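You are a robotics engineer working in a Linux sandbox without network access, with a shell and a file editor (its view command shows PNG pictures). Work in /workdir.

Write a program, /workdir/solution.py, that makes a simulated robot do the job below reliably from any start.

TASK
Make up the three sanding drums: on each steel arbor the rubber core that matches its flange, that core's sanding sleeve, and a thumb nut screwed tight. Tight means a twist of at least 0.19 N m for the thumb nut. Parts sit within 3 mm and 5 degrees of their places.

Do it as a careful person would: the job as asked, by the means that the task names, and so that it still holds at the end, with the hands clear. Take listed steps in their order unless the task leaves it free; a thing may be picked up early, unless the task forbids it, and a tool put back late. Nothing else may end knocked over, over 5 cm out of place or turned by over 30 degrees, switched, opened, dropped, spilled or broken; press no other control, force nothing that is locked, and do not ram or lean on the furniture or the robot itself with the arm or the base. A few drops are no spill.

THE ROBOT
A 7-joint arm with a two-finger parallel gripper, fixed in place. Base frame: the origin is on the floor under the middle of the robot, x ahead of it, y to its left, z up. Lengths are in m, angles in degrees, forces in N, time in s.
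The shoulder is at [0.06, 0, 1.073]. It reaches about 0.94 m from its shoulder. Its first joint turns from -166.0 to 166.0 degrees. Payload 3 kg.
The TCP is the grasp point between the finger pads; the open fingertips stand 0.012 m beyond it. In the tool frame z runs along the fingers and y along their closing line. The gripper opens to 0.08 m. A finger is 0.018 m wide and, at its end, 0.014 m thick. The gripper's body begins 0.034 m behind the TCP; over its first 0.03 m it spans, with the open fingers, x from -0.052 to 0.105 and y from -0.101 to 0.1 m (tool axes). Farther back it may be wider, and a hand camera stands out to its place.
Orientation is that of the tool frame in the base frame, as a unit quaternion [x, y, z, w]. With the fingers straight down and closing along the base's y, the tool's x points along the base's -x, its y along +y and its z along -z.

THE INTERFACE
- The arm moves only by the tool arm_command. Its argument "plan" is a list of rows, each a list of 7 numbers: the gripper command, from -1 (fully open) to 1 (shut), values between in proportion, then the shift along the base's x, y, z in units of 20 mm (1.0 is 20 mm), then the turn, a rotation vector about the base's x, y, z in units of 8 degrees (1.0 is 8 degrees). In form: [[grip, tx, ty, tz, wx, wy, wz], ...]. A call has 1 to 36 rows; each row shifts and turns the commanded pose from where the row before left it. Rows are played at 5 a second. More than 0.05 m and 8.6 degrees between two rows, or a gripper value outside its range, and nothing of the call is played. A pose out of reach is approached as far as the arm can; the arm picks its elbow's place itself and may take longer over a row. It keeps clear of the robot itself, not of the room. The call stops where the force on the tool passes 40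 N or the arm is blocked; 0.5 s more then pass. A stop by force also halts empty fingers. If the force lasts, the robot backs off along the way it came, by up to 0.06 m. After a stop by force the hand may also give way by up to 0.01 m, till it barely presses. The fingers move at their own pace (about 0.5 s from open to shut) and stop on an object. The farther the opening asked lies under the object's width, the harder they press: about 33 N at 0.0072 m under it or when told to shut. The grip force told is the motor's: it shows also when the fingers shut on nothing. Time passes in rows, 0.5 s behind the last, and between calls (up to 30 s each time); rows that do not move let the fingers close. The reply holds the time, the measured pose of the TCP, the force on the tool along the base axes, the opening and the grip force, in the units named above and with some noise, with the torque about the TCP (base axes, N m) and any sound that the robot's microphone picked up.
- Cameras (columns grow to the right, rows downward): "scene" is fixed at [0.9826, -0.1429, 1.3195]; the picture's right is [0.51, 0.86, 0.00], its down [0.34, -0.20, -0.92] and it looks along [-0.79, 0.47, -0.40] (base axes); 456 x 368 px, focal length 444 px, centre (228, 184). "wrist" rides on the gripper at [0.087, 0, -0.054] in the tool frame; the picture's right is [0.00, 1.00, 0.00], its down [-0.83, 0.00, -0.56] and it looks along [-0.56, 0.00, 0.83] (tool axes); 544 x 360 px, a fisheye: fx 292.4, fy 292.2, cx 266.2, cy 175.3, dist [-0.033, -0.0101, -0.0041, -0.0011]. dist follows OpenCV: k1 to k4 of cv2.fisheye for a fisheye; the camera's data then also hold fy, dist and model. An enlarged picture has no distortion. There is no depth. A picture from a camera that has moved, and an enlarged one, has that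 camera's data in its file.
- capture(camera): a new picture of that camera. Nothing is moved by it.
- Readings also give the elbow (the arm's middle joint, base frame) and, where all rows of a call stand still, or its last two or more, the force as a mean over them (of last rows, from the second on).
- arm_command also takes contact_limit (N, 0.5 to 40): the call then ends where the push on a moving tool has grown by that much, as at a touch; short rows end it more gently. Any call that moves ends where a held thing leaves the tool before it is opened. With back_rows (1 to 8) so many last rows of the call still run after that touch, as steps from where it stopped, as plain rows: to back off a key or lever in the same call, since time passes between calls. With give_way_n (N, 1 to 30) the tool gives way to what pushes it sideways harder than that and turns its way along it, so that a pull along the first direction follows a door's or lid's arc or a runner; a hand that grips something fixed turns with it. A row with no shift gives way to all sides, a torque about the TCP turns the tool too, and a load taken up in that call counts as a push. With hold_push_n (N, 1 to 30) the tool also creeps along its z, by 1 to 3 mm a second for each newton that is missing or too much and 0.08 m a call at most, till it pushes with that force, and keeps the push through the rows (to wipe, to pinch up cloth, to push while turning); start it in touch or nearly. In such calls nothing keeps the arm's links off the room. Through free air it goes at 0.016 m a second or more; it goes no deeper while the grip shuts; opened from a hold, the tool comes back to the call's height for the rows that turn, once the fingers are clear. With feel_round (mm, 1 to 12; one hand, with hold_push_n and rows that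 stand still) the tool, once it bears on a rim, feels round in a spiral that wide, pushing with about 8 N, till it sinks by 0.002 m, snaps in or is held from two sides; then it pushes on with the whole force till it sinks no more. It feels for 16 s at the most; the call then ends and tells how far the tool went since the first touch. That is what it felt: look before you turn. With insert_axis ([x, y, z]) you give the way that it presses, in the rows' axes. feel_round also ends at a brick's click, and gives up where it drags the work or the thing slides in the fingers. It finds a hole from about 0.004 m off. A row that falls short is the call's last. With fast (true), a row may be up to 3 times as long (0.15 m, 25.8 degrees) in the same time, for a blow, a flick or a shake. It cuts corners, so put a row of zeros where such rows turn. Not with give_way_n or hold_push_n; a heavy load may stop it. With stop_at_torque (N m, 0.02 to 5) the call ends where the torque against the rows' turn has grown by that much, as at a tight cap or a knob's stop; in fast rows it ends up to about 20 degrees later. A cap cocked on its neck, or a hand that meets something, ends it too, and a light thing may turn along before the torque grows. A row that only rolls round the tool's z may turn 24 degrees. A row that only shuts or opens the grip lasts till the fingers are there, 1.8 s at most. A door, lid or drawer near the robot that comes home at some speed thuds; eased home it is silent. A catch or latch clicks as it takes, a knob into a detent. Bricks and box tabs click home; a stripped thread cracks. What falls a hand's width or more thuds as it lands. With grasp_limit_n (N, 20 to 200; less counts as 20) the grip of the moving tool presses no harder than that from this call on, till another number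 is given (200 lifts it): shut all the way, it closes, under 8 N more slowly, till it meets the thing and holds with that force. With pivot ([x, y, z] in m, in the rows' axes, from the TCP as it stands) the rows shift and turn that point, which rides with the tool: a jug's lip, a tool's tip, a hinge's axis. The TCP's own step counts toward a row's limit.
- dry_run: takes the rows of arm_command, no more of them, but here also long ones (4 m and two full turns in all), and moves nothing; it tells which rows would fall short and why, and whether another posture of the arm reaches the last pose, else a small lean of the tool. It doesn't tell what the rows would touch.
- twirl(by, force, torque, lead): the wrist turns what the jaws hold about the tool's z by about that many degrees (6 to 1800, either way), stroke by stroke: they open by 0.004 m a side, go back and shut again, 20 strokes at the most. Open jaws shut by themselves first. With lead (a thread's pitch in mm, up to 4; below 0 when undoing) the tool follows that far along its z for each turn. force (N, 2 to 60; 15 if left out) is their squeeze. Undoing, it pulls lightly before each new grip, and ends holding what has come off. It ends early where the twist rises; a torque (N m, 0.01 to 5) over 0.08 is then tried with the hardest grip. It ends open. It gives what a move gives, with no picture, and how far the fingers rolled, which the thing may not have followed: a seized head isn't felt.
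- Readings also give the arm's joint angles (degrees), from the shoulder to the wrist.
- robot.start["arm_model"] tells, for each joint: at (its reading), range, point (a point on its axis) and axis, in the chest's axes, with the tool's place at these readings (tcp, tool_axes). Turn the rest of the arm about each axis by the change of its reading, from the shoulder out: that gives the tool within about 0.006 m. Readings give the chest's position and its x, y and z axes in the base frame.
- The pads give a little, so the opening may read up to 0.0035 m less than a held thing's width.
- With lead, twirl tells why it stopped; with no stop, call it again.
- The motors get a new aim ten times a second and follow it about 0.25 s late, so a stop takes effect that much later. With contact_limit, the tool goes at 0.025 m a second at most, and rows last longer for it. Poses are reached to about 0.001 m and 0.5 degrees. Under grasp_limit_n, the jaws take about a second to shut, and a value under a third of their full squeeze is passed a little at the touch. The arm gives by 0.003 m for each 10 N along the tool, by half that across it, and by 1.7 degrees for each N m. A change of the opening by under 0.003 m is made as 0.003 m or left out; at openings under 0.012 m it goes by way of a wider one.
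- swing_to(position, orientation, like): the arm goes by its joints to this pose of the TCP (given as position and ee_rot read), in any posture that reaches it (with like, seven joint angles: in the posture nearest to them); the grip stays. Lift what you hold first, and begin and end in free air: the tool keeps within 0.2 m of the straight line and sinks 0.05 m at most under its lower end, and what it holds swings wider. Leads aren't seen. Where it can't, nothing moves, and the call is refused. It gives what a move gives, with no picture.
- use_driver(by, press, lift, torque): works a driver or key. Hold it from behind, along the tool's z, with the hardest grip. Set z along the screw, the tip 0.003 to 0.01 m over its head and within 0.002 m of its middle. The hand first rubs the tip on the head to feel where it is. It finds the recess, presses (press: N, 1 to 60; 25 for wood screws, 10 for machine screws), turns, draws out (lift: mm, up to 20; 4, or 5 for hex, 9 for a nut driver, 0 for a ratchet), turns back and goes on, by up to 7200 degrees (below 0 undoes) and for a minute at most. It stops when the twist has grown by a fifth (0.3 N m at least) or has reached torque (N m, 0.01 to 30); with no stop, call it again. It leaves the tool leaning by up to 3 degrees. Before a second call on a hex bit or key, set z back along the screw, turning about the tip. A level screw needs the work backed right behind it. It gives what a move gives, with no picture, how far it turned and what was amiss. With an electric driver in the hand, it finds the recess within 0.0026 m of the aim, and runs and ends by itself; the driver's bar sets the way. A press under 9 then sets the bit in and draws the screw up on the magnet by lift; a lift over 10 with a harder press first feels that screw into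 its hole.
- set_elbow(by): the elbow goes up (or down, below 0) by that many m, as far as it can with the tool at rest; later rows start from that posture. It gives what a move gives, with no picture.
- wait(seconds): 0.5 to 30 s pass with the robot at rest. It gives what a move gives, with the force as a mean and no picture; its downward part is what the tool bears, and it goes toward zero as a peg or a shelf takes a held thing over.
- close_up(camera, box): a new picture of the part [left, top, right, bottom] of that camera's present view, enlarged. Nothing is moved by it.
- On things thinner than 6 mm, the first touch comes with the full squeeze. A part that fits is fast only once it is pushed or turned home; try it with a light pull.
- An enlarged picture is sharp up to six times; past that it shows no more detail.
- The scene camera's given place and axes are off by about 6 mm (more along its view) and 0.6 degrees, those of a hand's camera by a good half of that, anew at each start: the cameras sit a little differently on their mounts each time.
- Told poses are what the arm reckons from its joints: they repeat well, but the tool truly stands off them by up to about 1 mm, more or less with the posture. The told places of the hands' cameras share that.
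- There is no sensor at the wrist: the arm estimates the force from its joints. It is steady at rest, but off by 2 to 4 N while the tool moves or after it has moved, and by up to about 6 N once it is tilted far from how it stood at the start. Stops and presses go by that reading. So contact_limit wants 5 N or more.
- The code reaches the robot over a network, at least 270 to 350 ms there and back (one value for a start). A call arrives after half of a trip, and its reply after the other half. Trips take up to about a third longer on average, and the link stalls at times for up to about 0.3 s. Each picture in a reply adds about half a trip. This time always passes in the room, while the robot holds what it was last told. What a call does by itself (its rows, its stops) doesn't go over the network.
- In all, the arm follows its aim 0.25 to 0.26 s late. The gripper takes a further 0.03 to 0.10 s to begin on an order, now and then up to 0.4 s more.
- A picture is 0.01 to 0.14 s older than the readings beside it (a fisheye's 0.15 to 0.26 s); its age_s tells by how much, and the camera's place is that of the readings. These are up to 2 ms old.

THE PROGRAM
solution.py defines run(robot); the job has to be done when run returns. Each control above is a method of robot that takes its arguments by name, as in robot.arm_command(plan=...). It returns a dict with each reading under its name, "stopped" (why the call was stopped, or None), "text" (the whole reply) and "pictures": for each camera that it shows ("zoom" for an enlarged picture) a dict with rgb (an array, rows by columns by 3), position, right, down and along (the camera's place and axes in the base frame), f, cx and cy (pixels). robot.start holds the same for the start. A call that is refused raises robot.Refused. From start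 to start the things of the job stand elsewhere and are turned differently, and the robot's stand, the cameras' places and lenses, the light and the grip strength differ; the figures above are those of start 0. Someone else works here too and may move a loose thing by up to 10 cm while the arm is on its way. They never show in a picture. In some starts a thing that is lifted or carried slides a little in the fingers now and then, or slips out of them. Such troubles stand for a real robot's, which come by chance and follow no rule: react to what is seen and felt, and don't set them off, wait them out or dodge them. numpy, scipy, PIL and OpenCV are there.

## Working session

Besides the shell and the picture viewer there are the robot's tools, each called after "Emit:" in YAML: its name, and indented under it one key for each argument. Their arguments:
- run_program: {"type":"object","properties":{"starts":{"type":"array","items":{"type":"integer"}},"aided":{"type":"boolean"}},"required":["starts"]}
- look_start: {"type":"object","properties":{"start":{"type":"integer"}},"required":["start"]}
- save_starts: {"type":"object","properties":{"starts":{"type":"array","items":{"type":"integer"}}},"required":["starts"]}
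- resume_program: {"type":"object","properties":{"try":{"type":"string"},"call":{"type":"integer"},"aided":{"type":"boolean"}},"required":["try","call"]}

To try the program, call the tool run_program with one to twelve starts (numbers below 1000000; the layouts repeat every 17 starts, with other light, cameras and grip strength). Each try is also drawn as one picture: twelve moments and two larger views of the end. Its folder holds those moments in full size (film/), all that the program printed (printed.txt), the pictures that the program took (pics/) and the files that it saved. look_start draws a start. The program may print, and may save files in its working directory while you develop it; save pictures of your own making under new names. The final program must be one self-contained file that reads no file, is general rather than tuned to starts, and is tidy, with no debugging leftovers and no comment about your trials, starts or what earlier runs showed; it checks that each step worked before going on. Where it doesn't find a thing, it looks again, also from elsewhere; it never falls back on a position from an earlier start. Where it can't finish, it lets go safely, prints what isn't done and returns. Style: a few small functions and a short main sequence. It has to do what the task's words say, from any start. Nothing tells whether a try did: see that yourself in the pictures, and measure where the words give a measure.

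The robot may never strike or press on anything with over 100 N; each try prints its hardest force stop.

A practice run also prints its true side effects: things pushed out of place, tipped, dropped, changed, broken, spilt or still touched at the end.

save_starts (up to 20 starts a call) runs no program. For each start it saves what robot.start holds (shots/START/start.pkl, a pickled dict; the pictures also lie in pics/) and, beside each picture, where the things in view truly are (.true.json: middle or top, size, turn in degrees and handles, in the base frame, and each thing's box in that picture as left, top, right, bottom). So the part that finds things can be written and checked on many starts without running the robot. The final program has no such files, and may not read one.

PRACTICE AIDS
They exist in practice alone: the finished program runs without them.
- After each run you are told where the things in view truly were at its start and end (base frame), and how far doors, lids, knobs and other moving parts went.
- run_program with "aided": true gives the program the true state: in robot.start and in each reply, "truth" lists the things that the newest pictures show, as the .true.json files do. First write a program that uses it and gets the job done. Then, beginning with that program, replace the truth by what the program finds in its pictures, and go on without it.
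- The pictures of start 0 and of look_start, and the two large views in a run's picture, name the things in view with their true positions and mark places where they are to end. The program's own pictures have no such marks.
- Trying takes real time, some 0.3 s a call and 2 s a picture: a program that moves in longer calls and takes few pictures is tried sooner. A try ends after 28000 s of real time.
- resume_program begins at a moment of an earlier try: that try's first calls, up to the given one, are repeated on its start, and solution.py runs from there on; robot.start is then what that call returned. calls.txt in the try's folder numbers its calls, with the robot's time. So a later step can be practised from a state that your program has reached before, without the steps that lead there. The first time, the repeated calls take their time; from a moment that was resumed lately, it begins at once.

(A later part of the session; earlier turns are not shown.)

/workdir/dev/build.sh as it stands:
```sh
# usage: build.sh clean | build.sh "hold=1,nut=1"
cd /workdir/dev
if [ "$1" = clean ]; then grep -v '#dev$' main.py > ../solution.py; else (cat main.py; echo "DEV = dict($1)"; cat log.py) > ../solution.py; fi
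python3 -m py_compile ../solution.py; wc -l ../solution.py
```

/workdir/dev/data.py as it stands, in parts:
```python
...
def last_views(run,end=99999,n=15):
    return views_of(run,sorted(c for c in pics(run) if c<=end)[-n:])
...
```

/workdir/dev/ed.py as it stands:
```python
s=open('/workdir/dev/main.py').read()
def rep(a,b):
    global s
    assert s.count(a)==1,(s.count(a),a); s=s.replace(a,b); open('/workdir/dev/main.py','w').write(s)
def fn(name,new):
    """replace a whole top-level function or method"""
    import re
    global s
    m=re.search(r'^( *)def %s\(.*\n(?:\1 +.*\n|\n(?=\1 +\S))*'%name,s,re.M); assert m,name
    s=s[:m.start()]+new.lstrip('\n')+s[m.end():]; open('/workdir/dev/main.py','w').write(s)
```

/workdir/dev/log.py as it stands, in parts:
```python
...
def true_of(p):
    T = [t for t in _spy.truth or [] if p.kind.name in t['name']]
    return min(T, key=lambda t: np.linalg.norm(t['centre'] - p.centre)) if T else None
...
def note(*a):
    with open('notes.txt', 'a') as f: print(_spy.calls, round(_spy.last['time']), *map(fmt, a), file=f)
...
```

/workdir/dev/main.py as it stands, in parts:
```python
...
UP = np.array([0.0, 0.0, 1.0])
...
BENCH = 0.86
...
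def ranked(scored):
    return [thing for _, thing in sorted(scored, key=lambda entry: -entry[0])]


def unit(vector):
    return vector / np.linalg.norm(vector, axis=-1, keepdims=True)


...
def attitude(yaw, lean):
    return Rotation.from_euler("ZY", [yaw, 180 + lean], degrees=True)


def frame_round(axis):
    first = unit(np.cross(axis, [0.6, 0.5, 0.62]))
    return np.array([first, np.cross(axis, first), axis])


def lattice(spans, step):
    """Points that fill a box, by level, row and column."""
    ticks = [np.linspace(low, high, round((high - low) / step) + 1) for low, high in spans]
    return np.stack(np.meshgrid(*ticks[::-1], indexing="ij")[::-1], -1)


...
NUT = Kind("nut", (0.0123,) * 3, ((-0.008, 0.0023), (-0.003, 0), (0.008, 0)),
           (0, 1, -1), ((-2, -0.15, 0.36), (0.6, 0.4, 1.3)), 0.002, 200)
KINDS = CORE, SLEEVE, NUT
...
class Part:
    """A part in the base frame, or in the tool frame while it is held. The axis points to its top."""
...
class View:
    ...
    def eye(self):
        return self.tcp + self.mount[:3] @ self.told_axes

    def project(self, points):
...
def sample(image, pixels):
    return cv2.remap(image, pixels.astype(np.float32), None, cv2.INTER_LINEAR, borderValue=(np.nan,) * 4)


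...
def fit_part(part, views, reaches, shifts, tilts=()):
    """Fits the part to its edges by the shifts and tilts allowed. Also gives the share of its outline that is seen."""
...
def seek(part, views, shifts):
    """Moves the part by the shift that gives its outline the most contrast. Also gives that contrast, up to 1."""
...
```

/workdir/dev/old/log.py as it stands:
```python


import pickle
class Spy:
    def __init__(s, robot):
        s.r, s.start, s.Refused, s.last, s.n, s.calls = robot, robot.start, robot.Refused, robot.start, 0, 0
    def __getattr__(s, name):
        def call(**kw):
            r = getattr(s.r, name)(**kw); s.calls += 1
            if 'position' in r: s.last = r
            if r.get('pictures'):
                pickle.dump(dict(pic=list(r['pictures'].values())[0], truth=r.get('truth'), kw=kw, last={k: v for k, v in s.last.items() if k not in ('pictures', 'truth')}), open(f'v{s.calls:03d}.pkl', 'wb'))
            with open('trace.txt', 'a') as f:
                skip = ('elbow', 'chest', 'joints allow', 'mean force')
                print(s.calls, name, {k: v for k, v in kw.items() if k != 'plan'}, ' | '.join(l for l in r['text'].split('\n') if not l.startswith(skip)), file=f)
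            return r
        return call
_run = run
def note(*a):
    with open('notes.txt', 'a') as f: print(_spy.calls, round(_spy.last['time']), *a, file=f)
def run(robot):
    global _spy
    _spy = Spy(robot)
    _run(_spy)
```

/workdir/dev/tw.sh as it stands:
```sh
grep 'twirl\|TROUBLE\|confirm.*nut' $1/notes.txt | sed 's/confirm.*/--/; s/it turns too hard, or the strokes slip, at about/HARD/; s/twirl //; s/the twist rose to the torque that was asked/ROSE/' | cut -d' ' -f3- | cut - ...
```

```bash
cd /workdir/dev; python3 - <<'E'
from ed import *
fn('posture', '''
def taper(nut, views):
    """By how much the nut looks wider at its top than at its collar."""
    signs = np.array([[[-1, 1], [1, 1]], [[-1, -1], [1, -1]]])
    tones = []
    for view in views:
        corners = nut.centre + signs @ [0.0114 * unit(np.cross(nut.axis, nut.centre - view.eye)), 0.0062 * nut.axis]
        top, collar = sample(view.logs, view.project(corners)) @ NUT.tone
        tones.append(top - collar)
    return np.nan_to_num(tones).mean()


def posture(part, views):
    """How a part near that place stands, lies or leans. Also gives the share of its outline that is seen."""
    def fitted(trial):
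        return fit_part(trial, views, (0.006, 0.004, 0.002, 0.001, 0.001), 0.005 * np.eye(3),
                        0.3 * frame_round(trial.axis)[:2])

    def rated(support, trial):
        aloft = min(abs(trial.bottom - BENCH), 0.004)
        return support - 40 * aloft + (taper(trial, views) / 2 if trial.kind is NUT else 0), trial

    axes = [UP] + [attitude(yaw, tilt).apply(-UP) for tilt in (30, 60, 90) for yaw in range(0, 360, 30)]
    shifts = lattice([(-0.016, 0.016), (-0.016, 0.016), (-0.016, 0.044)], 0.004)
    trials = ranked(seek(replace(part, axis=axis), views, shifts) for axis in axes)[:6]
    trials = ranked(rated(*fitted(replace(trial, axis=way * trial.axis))) for trial in trials for way in (1, -1))
    support, part = fitted(trials[0])
    note("   posture", support, part)  #dev
    axis = part.axis if -0.9 < part.axis[2] < 0.99 or part.kind is not NUT and abs(part.axis[2]) < 0.99 else part.axis.round()
    return support, replace(part, axis=axis if part.kind is NUT or axis[2] > 0 else -axis)
''')
rep('''    axis = part.axis if -0.9 < part.axis[2] < 0.99 or part.kind is not NUT and abs(part.axis[2]) < 0.99 else part.axis.round()
    return support, replace(part, axis=axis if part.kind is NUT or axis[2] > 0 else -axis)
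''','''    axis = part.axis if part.kind is NUT or part.axis[2] > 0 else -part.axis
    return support, replace(part, axis=axis if -0.9 < axis[2] < 0.99 else axis.round())
''')
rep("import re\n","")
E
cat > t_post.py <<'E'
from data import *
m=sys.modules['m']; m.note=lambda *a:0
n=0
for d in sorted(glob.glob('/workdir/runs/02[0136]_*'))[int(sys.argv[1])::2]:
    seen=set(); spots=None
    for l in open(d+'/notes.txt'):
        r=re.match(r'(\d+) \d+ +posture ([\d.]+) <([a-z]+)(\d+) \[(.*?)\] tilt (\d+)(?: err \[(.*?)\] truetilt (\d+))?',l)
        if not r: continue
        c=np.array(r[5].split(),float)/1000; key=(r[3],*np.round(c*50))
        if key in seen: continue
        seen.add(key); K=[k for k in KINDS if k.name==r[3]][0]; rad=min(K.radii,key=lambda x:abs(x-int(r[4])/2000))
        V=last_views(d,int(r[1]),3); s,p=posture(Part(K,rad,c+[.003,-.004,-.004],UP),V); tilt=np.degrees(np.arccos(p.axis[2]))
        if r[7]:
            t=true_of(p); e=np.linalg.norm(p.centre-t['centre'])*1000; dt=abs(tilt-t['tilt']); dt=dt if K is NUT else min(dt,abs(180-tilt-t['tilt'])); n+=1
            if s<.5 or e>2.2 or dt>5: print(d[-11:],r[1],r[3],r[4],'%.2f'%s,'err %.1f'%e,'tilt %.0f true %d'%(tilt,t['tilt']))
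        elif s>.33: print(d[-11:],r[1],r[3],'FALSE %.2f'%s)
print(n,'true cases')
E
python3 t_post.py 0 > /tmp/a.txt & python3 t_post.py 1 > /tmp/b.txt; wait; cat /tmp/a.txt /tmp/b.txt; sh build.sh "nut=1,proof=1"
```

```text
020_start12 299 sleeve FALSE 0.67
020_start12 759 sleeve 56 0.17 err 53.7 tilt 64 true 0
/021_start4 443 core 38 0.18 err 9.2 tilt 57 true 0
/021_start8 324 core 50 0.88 err 2.8 tilt 0 true 0
/021_start8 1109 nut 25 0.56 err 1.7 tilt 96 true 90
/026_start5 166 core 26 0.22 err 22.3 tilt 23 true 61
/026_start5 176 core FALSE 0.35
/026_start5 259 core 26 0.23 err 13.5 tilt 26 true 61
/026_start5 296 core FALSE 0.36
53 true cases
/021_start3 278 core FALSE 0.37
/021_start9 1113 sleeve 44 0.30 err 6.6 tilt 88 true 90
/026_start9 632 sleeve FALSE 0.87
45 true cases
1022 ../solution.py
```

Emit:
run_program:
  starts: [9,16,13]
  aided: true

```text
start 9: the program ran to its end; ended at 1531 s after 666 calls; force stops 0; side effects: none; picture: runs/027_start9/film.png
truly, at the start (base frame, m): small drum core middle [0.32, 0.302, 0.885], turned -161.0 degrees; small sanding sleeve middle [0.393, 0.284, 0.884], turned 145.0 degrees; medium drum core middle [0.45, 0.55, 0.885], turned -1.0 degrees; medium sanding sleeve middle [0.467, 0.053, 0.884], turned 75.0 degrees; large drum core middle [0.355, 0.379, 0.885], turned 71.0 degrees; large sanding sleeve middle [0.336, 0.125, 0.884], turned 112.0 degrees; thumb nut middle [0.513, 0.417, 0.868], turned 96.0 degrees; thumb nut middle [0.384, 0.207, 0.868], turned -154.0 degrees; thumb nut middle [0.405, 0.101, 0.868], turned -107.0 degrees; pine offcut middle [0.57, 0.4, 0.87], turned -80.0 degrees; pencil middle [0.555, 0.23, 0.864], turned -85.0 degrees; dowel pin middle [0.658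, 0.427, 0.894], turned -90.0 degrees; rough spacer block middle [0.605, 0.535, 0.87], turned 2.0 degrees; dowel pin middle [0.67, 0.406, 0.894], turned -90.0 degrees; dowel pin middle [0.682, 0.427, 0.894], turned -90.0 degrees; dowel tin middle [0.67, 0.42, 0.88], turned -90.0 degrees
truly, at the end (base frame, m): small drum core middle [0.464, 0.335, 0.909], turned -168.0 degrees; small sanding sleeve middle [0.464, 0.335, 0.908], turned -135.0 degrees; medium drum core middle [0.464, 0.258, 0.909], turned -21.0 degrees; medium sanding sleeve middle [0.464, 0.258, 0.908], turned 103.0 degrees; large drum core middle [0.464, 0.169, 0.909], turned 40.0 degrees; large sanding sleeve middle [0.464, 0.169, 0.908], turned 113.0 degrees; thumb nut middle [0.464, 0.17, 0.942], turned 84.0 degrees; thumb nut middle [0.464, 0.335, 0.942], turned -119.0 degrees; thumb nut middle [0.464, 0.258, 0.942], turned -134.0 degrees; pencil middle [0.555, 0.23, 0.864], turned -85.0 degrees; pine offcut middle [0.57, 0.4, 0.87], turned -80.0 degrees; sanding disc middle [0.776, 0.19, 0.99], turned to 0.0 degrees (shut 0.0, open 360.0); dowel pin middle [0.67, 0.406, 0.894], turned -90.0 degrees; dowel pin middle [0.658, 0.427, 0.894], turned -90.0 degrees; dowel pin middle [0.682, 0.427, 0.894], turned -90.0 degrees; dowel tin middle [0.67, 0.42, 0.88], turned -90.0 degrees
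truly, parts that move: sanding disc turns from 0 (shut) to 360 (open) degrees: 0 at the start, 0 to 0 on the way, 0 at the end; vice jaw slides from 0 (shut) to 80 (open) mm: 0 at the start, 0 to 0 on the way, 0 at the end; sander switch turns from -10 (shut) to 10 (open) degrees: -10 at the start, -10 to -10 on the way, -10 at the end; vice screw bar turns from 0 (shut) to 200 (open) degrees: 0 at the start, 0 to 0 on the way, 0 at the end
The small drum is done.
The medium drum is done.
The large drum is done.

start 16: the program ran to its end; ended at 1480 s after 655 calls; force stops 0; side effects: none; picture: runs/027_start16/film.png
truly, at the start (base frame, m): small drum core middle [0.478, 0.356, 0.885], turned -173.0 degrees; small sanding sleeve middle [0.631, -0.002, 0.884], turned 90.0 degrees; medium drum core middle [0.641, 0.425, 0.885], turned -74.0 degrees; medium sanding sleeve middle [0.486, -0.005, 0.884], turned 37.0 degrees; large drum core middle [0.535, 0.427, 0.885], turned -129.0 degrees; large sanding sleeve middle [0.482, 0.138, 0.884], turned -179.0 degrees; thumb nut middle [0.56, 0.25, 0.868], turned 90.0 degrees; thumb nut middle [0.436, 0.216, 0.868], turned -144.0 degrees; thumb nut middle [0.552, 0.093, 0.868], turned -166.0 degrees
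truly, at the end (base frame, m): small drum core middle [0.614, 0.285, 0.909], turned -180.0 degrees; small sanding sleeve middle [0.614, 0.285, 0.908], turned 111.0 degrees; medium drum core middle [0.614, 0.208, 0.909], turned -21.0 degrees; medium sanding sleeve middle [0.614, 0.208, 0.908], turned -75.0 degrees; large drum core middle [0.614, 0.12, 0.909], turned -156.0 degrees; large sanding sleeve middle [0.614, 0.119, 0.908], turned -161.0 degrees; thumb nut middle [0.614, 0.208, 0.942], turned -7.0 degrees; thumb nut middle [0.614, 0.12, 0.942], turned 89.0 degrees; thumb nut middle [0.614, 0.285, 0.942], turned 66.0 degrees; pencil middle [0.705, 0.18, 0.864], turned -85.0 degrees; pine offcut middle [0.72, 0.35, 0.87], turned -80.0 degrees; open wax tin middle [0.75, -0.05, 0.871], turned -90.0 degrees
truly, parts that move: sanding disc turns from 0 (shut) to 360 (open) degrees: 0 at the start, 0 to 0 on the way, 0 at the end; vice jaw slides from 0 (shut) to 80 (open) mm: 0 at the start, 0 to 0 on the way, 0 at the end; sander switch turns from -10 (shut) to 10 (open) degrees: -10 at the start, -10 to -10 on the way, -10 at the end; vice screw bar turns from 0 (shut) to 200 (open) degrees: 0 at the start, 0 to 0 on the way, 0 at the end
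The small drum is done.
The medium drum is done.
The large drum is done.

start 13: the program ran to its end; ended at 1771 s after 838 calls; force stops 0; side effects: none; picture: runs/027_start13/film.png
truly, at the start (base frame, m): small drum core middle [0.547, 0.347, 0.885], turned 35.0 degrees; small sanding sleeve middle [0.67, 0.059, 0.884], turned 45.0 degrees; medium drum core middle [0.621, 0.441, 0.885], turned -54.0 degrees; medium sanding sleeve middle [0.812, 0.147, 0.884], turned -64.0 degrees; large drum core middle [0.688, 0.519, 0.885], turned 180.0 degrees; large sanding sleeve middle [0.508, 0.199, 0.884], turned 135.0 degrees; thumb nut middle [0.597, 0.378, 0.868], turned 8.0 degrees; thumb nut middle [0.544, 0.296, 0.868], turned -66.0 degrees; thumb nut middle [0.607, 0.219, 0.868], turned 165.0 degrees; vice jaw middle [0.484, -0.15, 0.93], slid to 0.0 (shut 0.0, open 0.08); vice screw bar middle [0.409, -0.15, 0.906], turned to 0.0 degrees (shut 0.0, open 200.0); open wax tin middle [0.8, 0.0, 0.871], turned -90.0 degrees
truly, at the end (base frame, m): small sanding sleeve middle [0.665, 0.335, 0.908], turned 71.0 degrees; medium drum core middle [0.664, 0.258, 0.909], turned -66.0 degrees; medium sanding sleeve middle [0.665, 0.258, 0.908], turned -34.0 degrees; large drum core middle [0.665, 0.17, 0.909], turned 176.0 degrees; large sanding sleeve middle [0.665, 0.17, 0.908], turned 129.0 degrees; thumb nut middle [0.664, 0.335, 0.942], turned 38.0 degrees; thumb nut middle [0.664, 0.17, 0.942], turned -54.0 degrees; thumb nut middle [0.664, 0.258, 0.942], turned 18.0 degrees; pencil middle [0.755, 0.23, 0.864], turned -85.0 degrees; vice jaw middle [0.484, -0.15, 0.93], slid to 0.0 (shut 0.0, open 0.08); vice screw bar middle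 [0.409, -0.15, 0.906], turned to 0.0 degrees (shut 0.0, open 200.0)
truly, parts that move: vice jaw slides from 0 (shut) to 80 (open) mm: 0 at the start, 0 to 0 on the way, 0 at the end; vice screw bar turns from 0 (shut) to 200 (open) degrees: 0 at the start, 0 to 0 on the way, 0 at the end; sanding disc turns from 0 (shut) to 360 (open) degrees: 0 at the start, 0 to 0 on the way, 0 at the end; sander switch turns from -10 (shut) to 10 (open) degrees: -10 at the start, -10 to -10 on the way, -10 at the end
Trouble with a core: stopped in row 4: the held thing left the tool; the commanded pose is now the measured one
Trouble with a core: stopped in row 4: the held thing left the tool; the commanded pose is now the measured one
Trouble with a core: the arm did not get where it had to
The small drum is done.
The medium drum is done.
The large drum is done.
```

```bash
cd /workdir; ls; ls runs | tail -8; cd runs; for s in 9 16 13; do echo == $s; sh ../dev/tw.sh 027_start$s; done
```

```text
__pycache__
dev
pics
runs
shots
solution.py
start0
025_start6
026_start16
026_start3
026_start5
026_start9
027_start13
027_start16
027_start9
== 9
--;2.5 1.09e+03 None (0.946, -86.0, 0);-0.6 890 None (0.943, 113.0, 0);stroke 21.2 128 0 (0.942, -13.0, 0);stroke 21.4 105 1 (0.942, -93.0, 0);stroke 20.9 51.2 2 (0.942, -120.0, 0);stroke 21.1 128 2 (0.942, -127.0, 0);stroke 20.9 29.4 3 (0.942, -126.0, 0);stroke 21.2 31.4 4 (0.942, -126.0, 0);proof -126 -0.04/0 0.05/0 -0.15/0 -0.37/0 -0.31/1 -0.26/1 -0.20/4 -0.18/6 -0.12/7 -0.13/7 -0.08/7 -0.03/7;--;1.8 1.27e+03 None (0.945, 144.0, 0);-0.3 710 None (0.943, 158.0, 0);stroke 20.9 128 0 (0.942, 30.0, 0);stroke 20.6 128 0 (0.942, -90.0, 0);stroke 21.2 128 0 (0.942, -100.0, 0);stroke 21.1 127 0 (0.942, -130.0, 0);stroke 20.6 128 0 (0.942, -138.0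, 0);stroke 21.3 31 1 (0.942, -138.0, 0);stroke 20.7 29.5 2 (0.942, -137.0, 0);stroke 21.4 61.8 3 (0.942, -139.0, 0);stroke 20.8 32.7 4 (0.942, -139.0, 0);proof -139 -0.02/0 -0.20/0 -0.21/0 -0.22/2 -0.21/3 -0.15/4 -0.20/4 -0.20/5 -0.15/5 -0.05/5 -0.01/5 -0.08/5;--;4 1.09e+03 None (0.946, 138.0, 0);2.1 890 None (0.943, -24.0, 0);stroke 21.4 128 0 (0.942, -151.0, 0);stroke 21 128 0 (0.942, 127.0, 0);stroke 21 89.3 1 (0.942, 93.0, 0);stroke 21 128 1 (0.942, 75.0, 0);stroke 20.5 78.2 2 (0.942, 75.0, 0);stroke 21 78.4 3 (0.942, 75.0, 0);stroke 21.1 128 3 (0.942, 75.0, 0);stroke 20.7 111 4 (0.942, 75.0, 0);proof 75 0.08/2 -0.09/2 -0.01/2 -0.08/2 -0.06/2 -0.08/2 -0.19/2 -0.23/5 -0.27/5 -0.23/8 -0.23/9 -0.21/9;--;
== 16
--;4.2 1.1e+03 None (0.946, 81.0, 0);1 880 None (0.943, -78.0, 0);stroke 21.8 128 0 (0.942, 154.0, 0);stroke 22.1 94.5 1 (0.942, 87.0, 0);stroke 22.3 121 2 (0.942, 37.0, 0);stroke 22.1 128 2 (0.942, 36.0, 0);stroke 22 63 3 (0.942, 36.0, 0);stroke 22.2 33.6 4 (0.942, 35.0, 0);proof 35 -0.05/0 -0.19/1 -0.13/4 -0.06/7 -0.05/10 -0.06/13 -0.12/16 -0.15/19 -0.12/22 -0.10/25 -0.08/28 -0.11/;--;3.8 1.12e+03 None (0.946, -59.0, 0);1.4 590 None (0.944, 69.0, 0);1.4 270 None (0.943, 156.0, 0);stroke 22.3 128 0 (0.942, 28.0, 0);stroke 22 84.1 1 (0.942, -31.0, 0);stroke 22.1 128 1 (0.942, -34.0, 0);stroke 21.6 128 1 (0.942, -38.0, 0);stroke 21.5 38.7 2 (0.942, -38.0, 0);stroke 22.5 39.3 3 (0.942, -38.0, 0);stroke 21.7 38.7 4 (0.942, -38.0, 0);proof -38 0.00/0 0.04/2 0.01/5 0.06/7 0.07/10 0.08/13 0.11/16 0.08/19 0.11/22 0.03/25 0.05/28 0.06/31;--;3.3 1.09e+03 None (0.946, -170.0, 0);0 890 None (0.943, 26.0, 0);stroke 22 128 0 (0.942, -101.0, 0);stroke 21.8 127 0 (0.942, -177.0, 0);stroke 22.9 143 1 (0.942, 88.0, 0);stroke 21.8 52.9 2 (0.942, 88.0, 0);stroke 21.6 34.4 3 (0.942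, 88.0, 0);stroke 21.8 128 3 (0.942, 88.0, 0);stroke 21.7 58.4 4 (0.942, 88.0, 0);proof 88 0.05/0 0.19/0 0.05/0 0.00/0 -0.11/1 -0.06/1 -0.05/1 -0.05/1 -0.06/1 -0.00/1 0.16/1 0.14/1;--;
== 13
TROUBLE the held thing left the tool;TROUBLE the arm did not get where it had to;--;3.8 1.1e+03 None (0.946, 54.0, 0);1.1 880 None (0.943, -106.0, 0);stroke 24.9 128 0 (0.942, 126.0, 0);stroke 25 90.6 1 (0.942, 63.0, 0);stroke 25.7 128 1 (0.942, 18.0, 0);stroke 24.6 128 1 (0.942, 12.0, 0);stroke 24.5 128 1 (0.942, 8.0, 0);stroke 25.1 31.4 2 (0.942, 8.0, 0);stroke 25 30.6 3 (0.942, 8.0, 0);stroke 24.4 64.5 4 (0.942, 8.0, 0);proof 8 -0.06/0 0.10/1 -0.09/2 -0.07/5 0.05/9 0.14/11 0.04/15 0.04/18 0.07/21 0.03/24 -0.17/27 0.15/30;--;5 1.12e+03 None (0.946, 27.0, 0);1.7 860 None (0.943, -113.0, 0);stroke 24.9 128 0 (0.942, 119.0, 0);stroke 24.7 110 1 (0.942, 43.0, 0);stroke 25 62.6 2 (0.942, 29.0, 0);stroke 24.7 128 2 (0.942, 26.0, 0);stroke 25.5 111 3 (0.942, 16.0, 0);stroke 24.8 112 4 (0.942, 16.0, 0);proof 16 -0.08/0 -0.14/0 0.10/0 0.09/0 0.07/0 0.08/0 0.04/1 -0.16/1 0.01/2 0.03/2 -0.13/2 -0.02/2;--;4.6 1.12e+03 None (0.946, -71.0, 0);1.9 860 None (0.943, 150.0, 0);stroke 24.7 128 0 (0.942, 23.0, 0);stroke 25.1 93.6 1 (0.942, -43.0, 0);stroke 25.4 39.3 2 (0.942, -49.0, 0);stroke 25.6 44.7 3 (0.942, -52.0, 0);stroke 24.9 49.9 4 (0.942, -58.0, 0);proof -58 0.09/0 0.42/0 0.23/0 0.03/0 0.11/1 0.05/3 -0.01/3 0.06/3 0.07/3 0.05/4 0.12/4 0.20/4;--;
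```

```bash
cd /workdir; sed -n 1,480p dev/main.py
```

```text
"""Makes up three sanding drums: a core, its sleeve and a tight thumb nut on each arbor of the rack.

Lengths are in metres and angles in degrees. The hand's attitude is a pair (yaw, lean): its fingers always close
along a level line, and a lean above zero raises the camera.
"""
from contextlib import suppress
from dataclasses import dataclass, replace
from itertools import product

import cv2
import numpy as np
from scipy import ndimage
from scipy.spatial import ConvexHull, KDTree
from scipy.spatial.transform import Rotation

UP = np.array([0.0, 0.0, 1.0])
SHOULDER = np.array([0.06, 0.0, 1.073])
BENCH = 0.86
TALL = BENCH + 0.1  # only the vice and the sander are higher
HOVER = BENCH + 0.15
STEP = 0.003

# The rack and what is fixed to the bench with it, measured from the middle flange: along the rack, back and up.
SIZES = "small", "medium", "large"
FLANGE_TOP = BENCH + 0.024
FLANGE_RADII = 0.016, 0.022, 0.028
FLANGE_SHIFTS = -0.0775, 0, 0.0885
ARBOR = 0.058
BOARD = (-0.119, 0.135), (-0.033, 0.033), (0.021, 0.021)
SANDER_TABLE = (-0.054, 0.19), (0.17, 0.3), (0.12, 0.12)
SANDER_DISC = (-0.06, 0.2), (0.3, 0.3), (0.12, 0.27)
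WORK_AREA = (-0.54, 0.48), (-0.222, 0.3), (0, 0)

# The thumb nut's thread.
PITCH = 0.00125
THREAD = 0.0075
TIGHT = 0.3  # N m; well over the 0.19 that is needed, since the reading is noisy

# The hand as boxes in tool axes that run on backward: x from and to, |y| from and to, z of the front.
FINGER_BOXES = np.array([[-10, 10, 0, 14, 12], [-10, 10, 0, 20, -8], [-10, 10, 0, 27, -16]]) / 1000
BODY_BOXES = np.array([
    [-20, 20, -103, 103, -34], [-25, 25, -103, 103, -48], [-32, 32, -103, 103, -72], [-53, 0, -18, 18, -46],
    [77, 112, -14, 14, -50], [50, 82, -14, 14, -70], [0, 50, -14, 14, -82], [-44, 44, -44, 44, -105],
    [40, 112, -50, 50, -90], [-65, 65, -65, 65, -130]]) / 1000
OPEN = 0.08
PAD = 0.007
YAWS = range(-114, 211, 3)
LEANS = 0, -10, 10, -15, 15, -20, 20, -25, 25, -28, -31, 30, 40, 45, 50
SWEEP = 0.0215  # in a tight place a nut is met off centre, and one finger sweeps it this far to the middle


class Trouble(Exception):
    """A step did not go as planned."""


# ---------------------------------------------------------------- geometry

def best(scored):
    return max(scored, key=lambda entry: entry[0])


def ranked(scored):
    return [thing for _, thing in sorted(scored, key=lambda entry: -entry[0])]


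def unit(vector):
    return vector / np.linalg.norm(vector, axis=-1, keepdims=True)


def heading(angle):
    angle = np.radians(angle)
    return np.stack([np.cos(angle), np.sin(angle), np.zeros_like(angle)], -1)


def apart(points, point):
    """Distance as seen from above."""
    return np.linalg.norm((points - point)[..., :2], axis=-1)


def at_height(point, z):
    return np.array([point[0], point[1], z])


def polar(point):
    """Bearing and distance from the shoulder."""
    x, y, _ = point - SHOULDER
    return np.degrees(np.arctan2(y, x)), np.hypot(x, y)


def around_robot(bearing, distance, z):
    return at_height(SHOULDER + distance * heading(bearing), z)


def attitude(yaw, lean):
    return Rotation.from_euler("ZY", [yaw, 180 + lean], degrees=True)


def frame_round(axis):
    first = unit(np.cross(axis, [0.6, 0.5, 0.62]))
    return np.array([first, np.cross(axis, first), axis])


def lattice(spans, step):
    """Points that fill a box, by level, row and column."""
    ticks = [np.linspace(low, high, round((high - low) / step) + 1) for low, high in spans]
    return np.stack(np.meshgrid(*ticks[::-1], indexing="ij")[::-1], -1)


def square(half):
    return lattice([(-half, half), (-half, half), (0, 0)], STEP)[0]


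CIRCLE = heading(np.arange(0, 360, 6))


# ---------------------------------------------------------------- the parts

@dataclass(frozen=True)
class Kind:
    name: str
    radii: tuple  # by size
    profile: tuple  # rims: height over the middle, inset from the radius
    tone: tuple  # the mix of log colours in which it stands out
    shades: tuple  # least and most of its brightness, red over green and green over blue
    grip: float  # height of the grip over the middle
    squeeze: float


CORE = Kind("core", (0.013, 0.019, 0.025), ((-0.025, 0.0018), (-0.0232, 0), (0.0232, 0), (0.025, 0.0018)),
            (-0.5, 0, 0), ((-3, -0.14, -0.22), (-0.4, 0.06, 0.04)), 0.008, 20)
SLEEVE = Kind("sleeve", (0.016, 0.022, 0.028), ((-0.0245, 0), (0.0245, 0)),
              (1.4, -0.7, -0.7), ((-3, 0.25, -0.03), (-0.35, 0.6, 0.25)), 0.008, 20)
NUT = Kind("nut", (0.0123,) * 3, ((-0.008, 0.0023), (-0.003, 0), (0.008, 0)),
           (0, 1, -1), ((-2, -0.15, 0.36), (0.6, 0.4, 1.3)), 0.002, 200)
KINDS = CORE, SLEEVE, NUT


@dataclass(eq=False)
class Part:
    """A part in the base frame, or in the tool frame while it is held. The axis points to its top."""
    kind: Kind
    radius: float
    centre: np.ndarray
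    axis: np.ndarray

    @property
    def width(self):
        """How far it holds the fingers apart."""
        return 2 * self.radius * np.hypot(*self.axis[::2]) + 2 * half_height(self.kind) * abs(self.axis[1])

    @property
    def opening(self):
        return min(self.width + 0.012, OPEN)

    @property
    def bottom(self):
        return self.rims()[:, 2].min()

    def rims(self):
        rings = [(self.radius - inset) * CIRCLE + level * UP for level, inset in self.kind.profile]
        return self.centre + np.vstack(rings) @ frame_round(self.axis)

    def outline(self, eye):
        frame = frame_round(unit(self.centre - eye))
        rims = (self.rims() - eye) @ frame.T
        sides = ConvexHull(rims[:, :2] / rims[:, 2:] * np.linalg.norm(self.centre - eye)).equations
        return self.centre + CIRCLE / (CIRCLE @ sides.T / -sides[:, 2]).max(1, keepdims=True) @ frame


def half_height(kind):
    return kind.profile[-1][0]


# ---------------------------------------------------------------- the robot

class View:
    """A wrist picture. All views share one mount: the camera's place on the hand and the error of its axes."""

    def __init__(self, picture, tcp, mount):
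        self.picture, self.tcp, self.mount = picture, tcp, mount
        self.told_axes = np.array([picture[axis] for axis in ("right", "down", "along")])
        self.logs = np.log(cv2.GaussianBlur(picture["rgb"].astype(np.float32), (0, 0), 0.8) + 12)
        if "dist" in picture:
            rows, columns = np.indices(self.logs.shape[:2])
            right, down = (columns - picture["cx"]) / picture["f"], (rows - picture["cy"]) / picture["f"]
            fingers = (down > 0.2) & (abs(right) > 0.26) | (down > 0.5)
            self.logs[fingers | (np.hypot(right, down) > 0.95)] = np.nan

    @property
    def eye(self):
        return self.tcp + self.mount[:3] @ self.told_axes

    def project(self, points):
        lens, axes = self.picture, cv2.Rodrigues(self.mount[3:])[0] @ self.told_axes
        x, y, z = np.moveaxis((points - self.eye) @ axes.T, -1, 0)
        if "dist" in lens:
            off_axis = np.hypot(x, y) + 1e-12
            angle = np.arctan2(off_axis, z)
            scale = angle * np.polyval([*lens["dist"][::-1], 1], angle ** 2) / off_axis
        else:
            scale = 1 / np.maximum(z, 1e-3)
        return np.stack([lens["cx"] + lens["f"] * x * scale,
                         lens["cy"] + lens.get("fy", lens["f"]) * y * scale], -1) - 0.5


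class Hand:
    """Moves the arm in arcs round the robot, and keeps its latest readings."""

    def __init__(self, robot):
        self.robot, self.now, self.opening = robot, robot.start, OPEN
        picture = robot.start["pictures"]["wrist"]
        offset = picture["position"] - self.place
        self.mount = np.array([picture[axis] @ offset for axis in ("right", "down", "along")] + [0, 0, 0])

    @property
    def place(self):
        return np.array(self.now["position"])

    @property
    def turn(self):
        return Rotation.from_quat(self.now["ee_rot"])

    @property
    def angles(self):
        across, closing, forward = self.turn.as_matrix().T
        lowest = polar(self.place)[0] - self.now["joint angles"][6] - 180
        yaw = np.degrees(np.arctan2(-closing[0], closing[1]))
        return (yaw - lowest) % 360 + lowest, np.degrees(np.arctan2(across[2], -forward[2]))

    def grips(self, held):
        least = 2 * min(held.radius, half_height(held.kind)) if held.axis[1] else held.width
        return least - 0.0045 < self.now["grip_width"] < held.width + 0.002

    def play(self, steps, **options):
        """Plays steps of shift and turn. Gives the reason if they were stopped."""
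        grip = 1 - 2 * self.opening / OPEN
        rows = [[grip, *map(float, np.divide(step, [0.02] * 3 + [8] * 3))] for step in steps]
        for first in range(0, len(rows), 36):
            self.now = self.robot.arm_command(plan=rows[first:first + 36], **options)
            if self.now["stopped"]:
                return self.now["stopped"]

    def steps_to(self, place, angles, pace):
        start = np.array([*polar(self.place), self.place[2], *self.angles])
        end = np.array([*polar(place), place[2], *angles])
        bearing, out, rise, yaw, lean = end - start
        length = np.linalg.norm([np.radians(bearing) * max(start[1], end[1]), out, rise])
        count = int(max(length / pace, np.hypot(yaw, lean) / 7.5)) + 1
        steps, here, turn = [], self.place, self.turn
        for point in np.linspace(start, end, count + 1)[1:]:
            there, turned = around_robot(*point[:3]), attitude(*point[3:])
            steps.append([*(there - here), *(turned * turn.inv()).as_rotvec(degrees=True)])
            here, turn = there, turned
        return steps

    def move(self, place, angles, pace=0.04):
        """Goes as far toward that pose as the arm can."""
        if stop := self.play(self.steps_to(place, angles, pace)):
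            raise Trouble(stop)

    def reach(self, place, angles, pace=0.04):
        self.move(place, angles, pace)
        if len(self.steps_to(place, angles, 0.008)) > 1:
            raise Trouble("the arm did not get where it had to")

    def recentre(self, bearing):
        """Goes high over the bench, and there puts the arm back in its plain posture, out of which it drifts."""
        place, angles = around_robot(bearing, 0.48, BENCH + 0.32), (bearing, 15)
        self.move(place, angles)
        self.now = self.robot.swing_to(position=place.tolist(), orientation=attitude(*angles).as_quat().tolist(),
                                       like=[float(bearing), 0, 0, 105, 0, 95, 0])

    def creep(self, place, angles):
        """Goes slowly, and no farther than the first touch. Gives the reason if it stopped short."""
        for share, pace in ((0.88, 0.005), (1, 0.003)):
            steps = self.steps_to(self.place + share * (place - self.place), angles, pace)
            if stop := self.play(steps, contact_limit=8):
                return stop

    def withdraw(self, height):
        self.reach(backed_off(self.place, self.turn, max(height, self.place[2])), self.angles, 0.02)

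    def jaws(self, opening, **options):
        self.opening = opening
        self.play(np.zeros((3, 6)), **options)

    def rest(self):
        self.now = self.robot.wait(seconds=0.5)

    def look(self):
        self.rest()
        return View(self.robot.capture(camera="wrist")["pictures"]["wrist"], self.place, self.mount)

    def zoom(self, point, radius):
        self.rest()
        lens = dict(self.robot.start["pictures"]["wrist"])
        for axis in ("right", "down", "along"):
            lens[axis] = (self.turn * Rotation.from_quat(self.robot.start["ee_rot"]).inv()).apply(lens[axis])
        wide = View(lens, self.place, self.mount)
        half = max(45, lens["f"] * radius / np.linalg.norm(point - wide.eye))
        size = np.array(lens["rgb"].shape[1::-1])
        middle = np.clip(wide.project(point), 0, size)
        box = np.clip([middle - half, middle + half], 0, size).astype(int).ravel().tolist()
        return View(self.robot.close_up(camera="wrist", box=box)["pictures"]["zoom"], self.place, self.mount)


def backed_off(tcp, turn, height):
    """The point of that height on the tool's axis."""
    forward = turn.apply(UP)
    return tcp + forward * (height - tcp[2]) / forward[2]


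# ---------------------------------------------------------------- outlines in pictures

def sample(image, pixels):
    return cv2.remap(image, pixels.astype(np.float32), None, cv2.INTER_LINEAR, borderValue=(np.nan,) * 4)


def find_edges(view, tone, outline, reach):
    """Where the tone falls most steeply across a closed outline: pixels, normals per metre, contrast."""
    pixels = view.project(outline)
    tangent = np.roll(pixels, -1, 0) - np.roll(pixels, 1, 0)
    normal = tangent[:, ::-1] * [1, -1] / (np.linalg.norm(tangent, axis=1, keepdims=True) + 1e-9)
    normal *= np.sign((normal * (pixels - pixels.mean(0))).sum())
    scale = view.picture["f"] / np.linalg.norm(outline.mean(0) - view.eye)
    span = max(reach * scale, 2) + 2
    offsets = np.arange(-span, span, 0.25)
    profile = sample(view.logs, pixels[:, None] + offsets[:, None] * normal[:, None])
    falls = np.nan_to_num(profile[:, :-12] - profile[:, 12:])
    steepest = (falls @ tone).argmax(1)
    fall = falls[np.arange(len(pixels)), steepest]
    bleed = -fall.mean(1)  # blur shifts an edge toward its darker side
    return pixels + (offsets[steepest + 6] + bleed)[:, None] * normal, normal / scale, fall @ tone


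def fit_outlines(outlines, values, spread, tone, reaches):
    """Adjusts values till outlines(values), pairs of view and outline, lie on edges. Also gives the share that does."""
    def misses(change):
        return np.concatenate([((view.project(outline) - found) * normal).sum(1)
                               for (view, outline), (found, normal, _) in zip(outlines(values + change * spread), edges)])

    change = np.zeros(len(values))
    for reach in reaches:
        edges = [find_edges(view, tone, outline, reach) for view, outline in outlines(values + change * spread)]
        clear = np.clip(np.concatenate([edge[2] for edge in edges]) / 0.08 - 0.5, 0, 1)
        miss = misses(change)
        slopes = np.transpose([(misses(change + nudge) - miss) * 1e3 for nudge in np.eye(len(values)) / 1e3])
        step = 0 * change
        for tolerance in reach * np.geomspace(1, 0.2, 8):
            weighted = slopes.T * clear / (1 + ((miss + slopes @ step) / tolerance) ** 2) ** 2 / (2 * tolerance) ** 2
            step = -np.linalg.solve(weighted @ slopes + np.eye(len(values)), weighted @ miss + change)
        change += step
    return np.mean(clear * np.exp(-(misses(change) / (reaches[-1] / 2)) ** 2)), values + change * spread


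def fit_part(part, views, reaches, shifts, tilts=()):
    """Fits the part to its edges by the shifts and tilts allowed. Also gives the share of its outline that is seen."""
    def moved(values):
        turn = Rotation.from_rotvec(values[len(shifts):] @ np.reshape(tilts, (-1, 3)))
        return replace(part, centre=part.centre + values[:len(shifts)] @ shifts, axis=turn.apply(part.axis))

    def outlines(values):
        trial = moved(values)
        return [(view, trial.outline(view.eye)) for view in views]

    support, values = fit_outlines(outlines, np.zeros(len(shifts) + len(tilts)), 1, part.kind.tone, reaches)
    return support, moved(values)


def seek(part, views, shifts):
    """Moves the part by the shift that gives its outline the most contrast. Also gives that contrast, up to 1."""
    shifts, scores = shifts.reshape(-1, 1, 3), 0
    for view in views:
        outline = part.outline(view.eye)
        inner, outer = (sample(view.logs, view.project(outline + shifts + side * unit(outline - part.centre)))
                        for side in (-0.003, 0.002))
        scores += np.nan_to_num(np.tanh((inner - outer) @ part.kind.tone / 0.15)).mean(1) / len(views)
    return scores.max(), replace(part, centre=part.centre + shifts[scores.argmax(), 0])


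# ---------------------------------------------------------------- finding the rack

def spot_rack(view):
    """The best match for a wooden board with three steel flanges: its score and the flanges."""
    grid, patch, matches = at_height(view.tcp, FLANGE_TOP) + square(0.48), square(0.144), []
    warmth = sample(view.logs[..., 0] - view.logs[..., 2], view.project(grid))
    warmth = np.nan_to_num(warmth, nan=np.nanmedian(warmth))
    for angle in range(0, 360, 3):
        along, back = patch @ heading(angle), patch @ heading(angle + 90)
        outside = np.max([BOARD[0][0] - along, along - BOARD[0][1], abs(back) - BOARD[1][1]], 0)
        flanges, wood = np.outer(FLANGE_SHIFTS, heading(angle)), outside < 0
        for flange, radius in zip(flanges, FLANGE_RADII):
            wood &= apart(patch, flange) > radius
        match = cv2.matchTemplate(warmth, np.float32(wood), cv2.TM_CCOEFF_NORMED, mask=np.float32(outside < 0.008))
        _, score, _, (column, row) = cv2.minMaxLoc(np.where(abs(match) < 1, match, 0))
        matches.append((score, grid[row + len(patch) // 2, column + len(patch) // 2] + flanges))
    return best(matches)


def fit_flanges(mount, views, flanges):
    """Fits the flanges, and with them the camera's mount, to pairs of size and view."""
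    def placed(values):
        mount[:] = values[6:]
        return np.c_[values[:6].reshape(3, 2), [FLANGE_TOP] * 3]

    def outlines(values):
        return [(view, placed(values)[size] + FLANGE_RADII[size] * CIRCLE) for size, view in views]

    support, values = fit_outlines(outlines, np.r_[flanges[:, :2].ravel(), mount], np.repeat([0.01, 0.005], 6),
                                   (-1, 0, 1), (0.012, 0.008, 0.004, 0.002, 0.001))
    return support, placed(values)


def measure_rack(hand, flanges):
    """Measures the flanges from three sides, far and then near. Gives None where they are not borne out."""
    views, mount = [], hand.mount.copy()
    for height, stops in ((0.24, ((1, -80), (1, 40), (1, 160))), (0.095, ((2, 160), (1, 120), (0, 40), (1, -80)))):
        for over, yaw in stops:
            hand.move(flanges[over] + height * UP, (polar(flanges[1])[0] + yaw, 0))
            views += [(size, hand.zoom(flanges[size], 0.045)) for size in range(3) if abs(size - over) < 2]
        support, flanges = fit_flanges(hand.mount, views, flanges)
        note("rack", support, flanges * 1000, (hand.mount - mount) * 1000)  #dev
        if support < 0.4:
            hand.mount[:] = mount
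            return None
    return flanges


def find_rack(hand):
    """Looks for the rack where the scene camera is aimed, and then to both sides of that."""
    scene = hand.robot.start["pictures"]["scene"]
    ray = scene["along"] + 0.17 * scene["down"]
    bearing, _ = polar(scene["position"] + ray * (BENCH - scene["position"][2]) / ray[2])
    hand.recentre(bearing)
    for aside, distance in product((0, 30, -30, 60, -60), (0.48, 0.62)):
        hand.move(around_robot(bearing + aside, distance, BENCH + 0.32), (bearing + aside, 15))
        score, flanges = spot_rack(hand.look())
        note("spot", score)  #dev
        if score > 0.55 and (flanges := measure_rack(hand, flanges)) is not None:
            return flanges
    raise Trouble("the rack with the arbors was not found")


# ---------------------------------------------------------------- finding the parts and what stands round them

def survey(hand, middle, stops):
    """Pictures from three arcs over the rack; the outer arc looks back toward the robot."""
    bearing, distance = polar(middle)
    distance = np.clip(distance, 0.44, 0.62)
    bearings, views = bearing + np.degrees(np.linspace(-0.3, 0.3, stops) / distance), []
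    hand.opening = OPEN
    hand.recentre(bearing)
    for out, yaw, lean in ((0.09, 165, 25), (0.05, 0, 10), (-0.1, 0, 10)):
        for bearing in bearings:
            hand.move(around_robot(bearing, distance + out, BENCH + 0.3), (bearing + yaw, lean))
            views.append(hand.look())
        bearings = bearings[::-1]
    return views


def coloured(view, kind, known):
    """Which pixels have this kind's colour, but for those of its parts that are known."""
    shades = (view.logs - np.nanmedian(view.logs[::4, ::4], (0, 1))) @ [[1 / 3, 1, 0], [1 / 3, -1, 1], [1 / 3, 0, -1]]
    mask = np.float32(np.all((shades > kind.shades[0]) & (shades < kind.shades[1]), -1))
    for part in known:
        if part.kind is kind:
            cv2.fillConvexPoly(mask, np.int32(view.project(1.15 * part.outline(view.eye) - 0.15 * part.centre)), 0)
    return mask + 0 * view.logs[..., 0]


def colour_spots(masks, grid, heights, radius):
    """The places over the grid that many of the views show in that colour, each after its share of the views."""
    shares = []
    for height in heights:
        votes = np.array([sample(mask, view.project(grid + height * UP)) for view, mask in masks.items()])
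        share = np.nansum(votes, 0) / np.maximum(np.isfinite(votes).sum(0), 2)
        shares.append(ndimage.gaussian_filter(share, 0.6 * radius / STEP))
    share, spots = np.max(shares, 0), grid + np.take(heights, np.argmax(shares, 0))[..., None] * UP
    peaks = (share == ndimage.maximum_filter(share, 7)) & (share > 0.12)
    return zip(share[peaks], spots[peaks])
```

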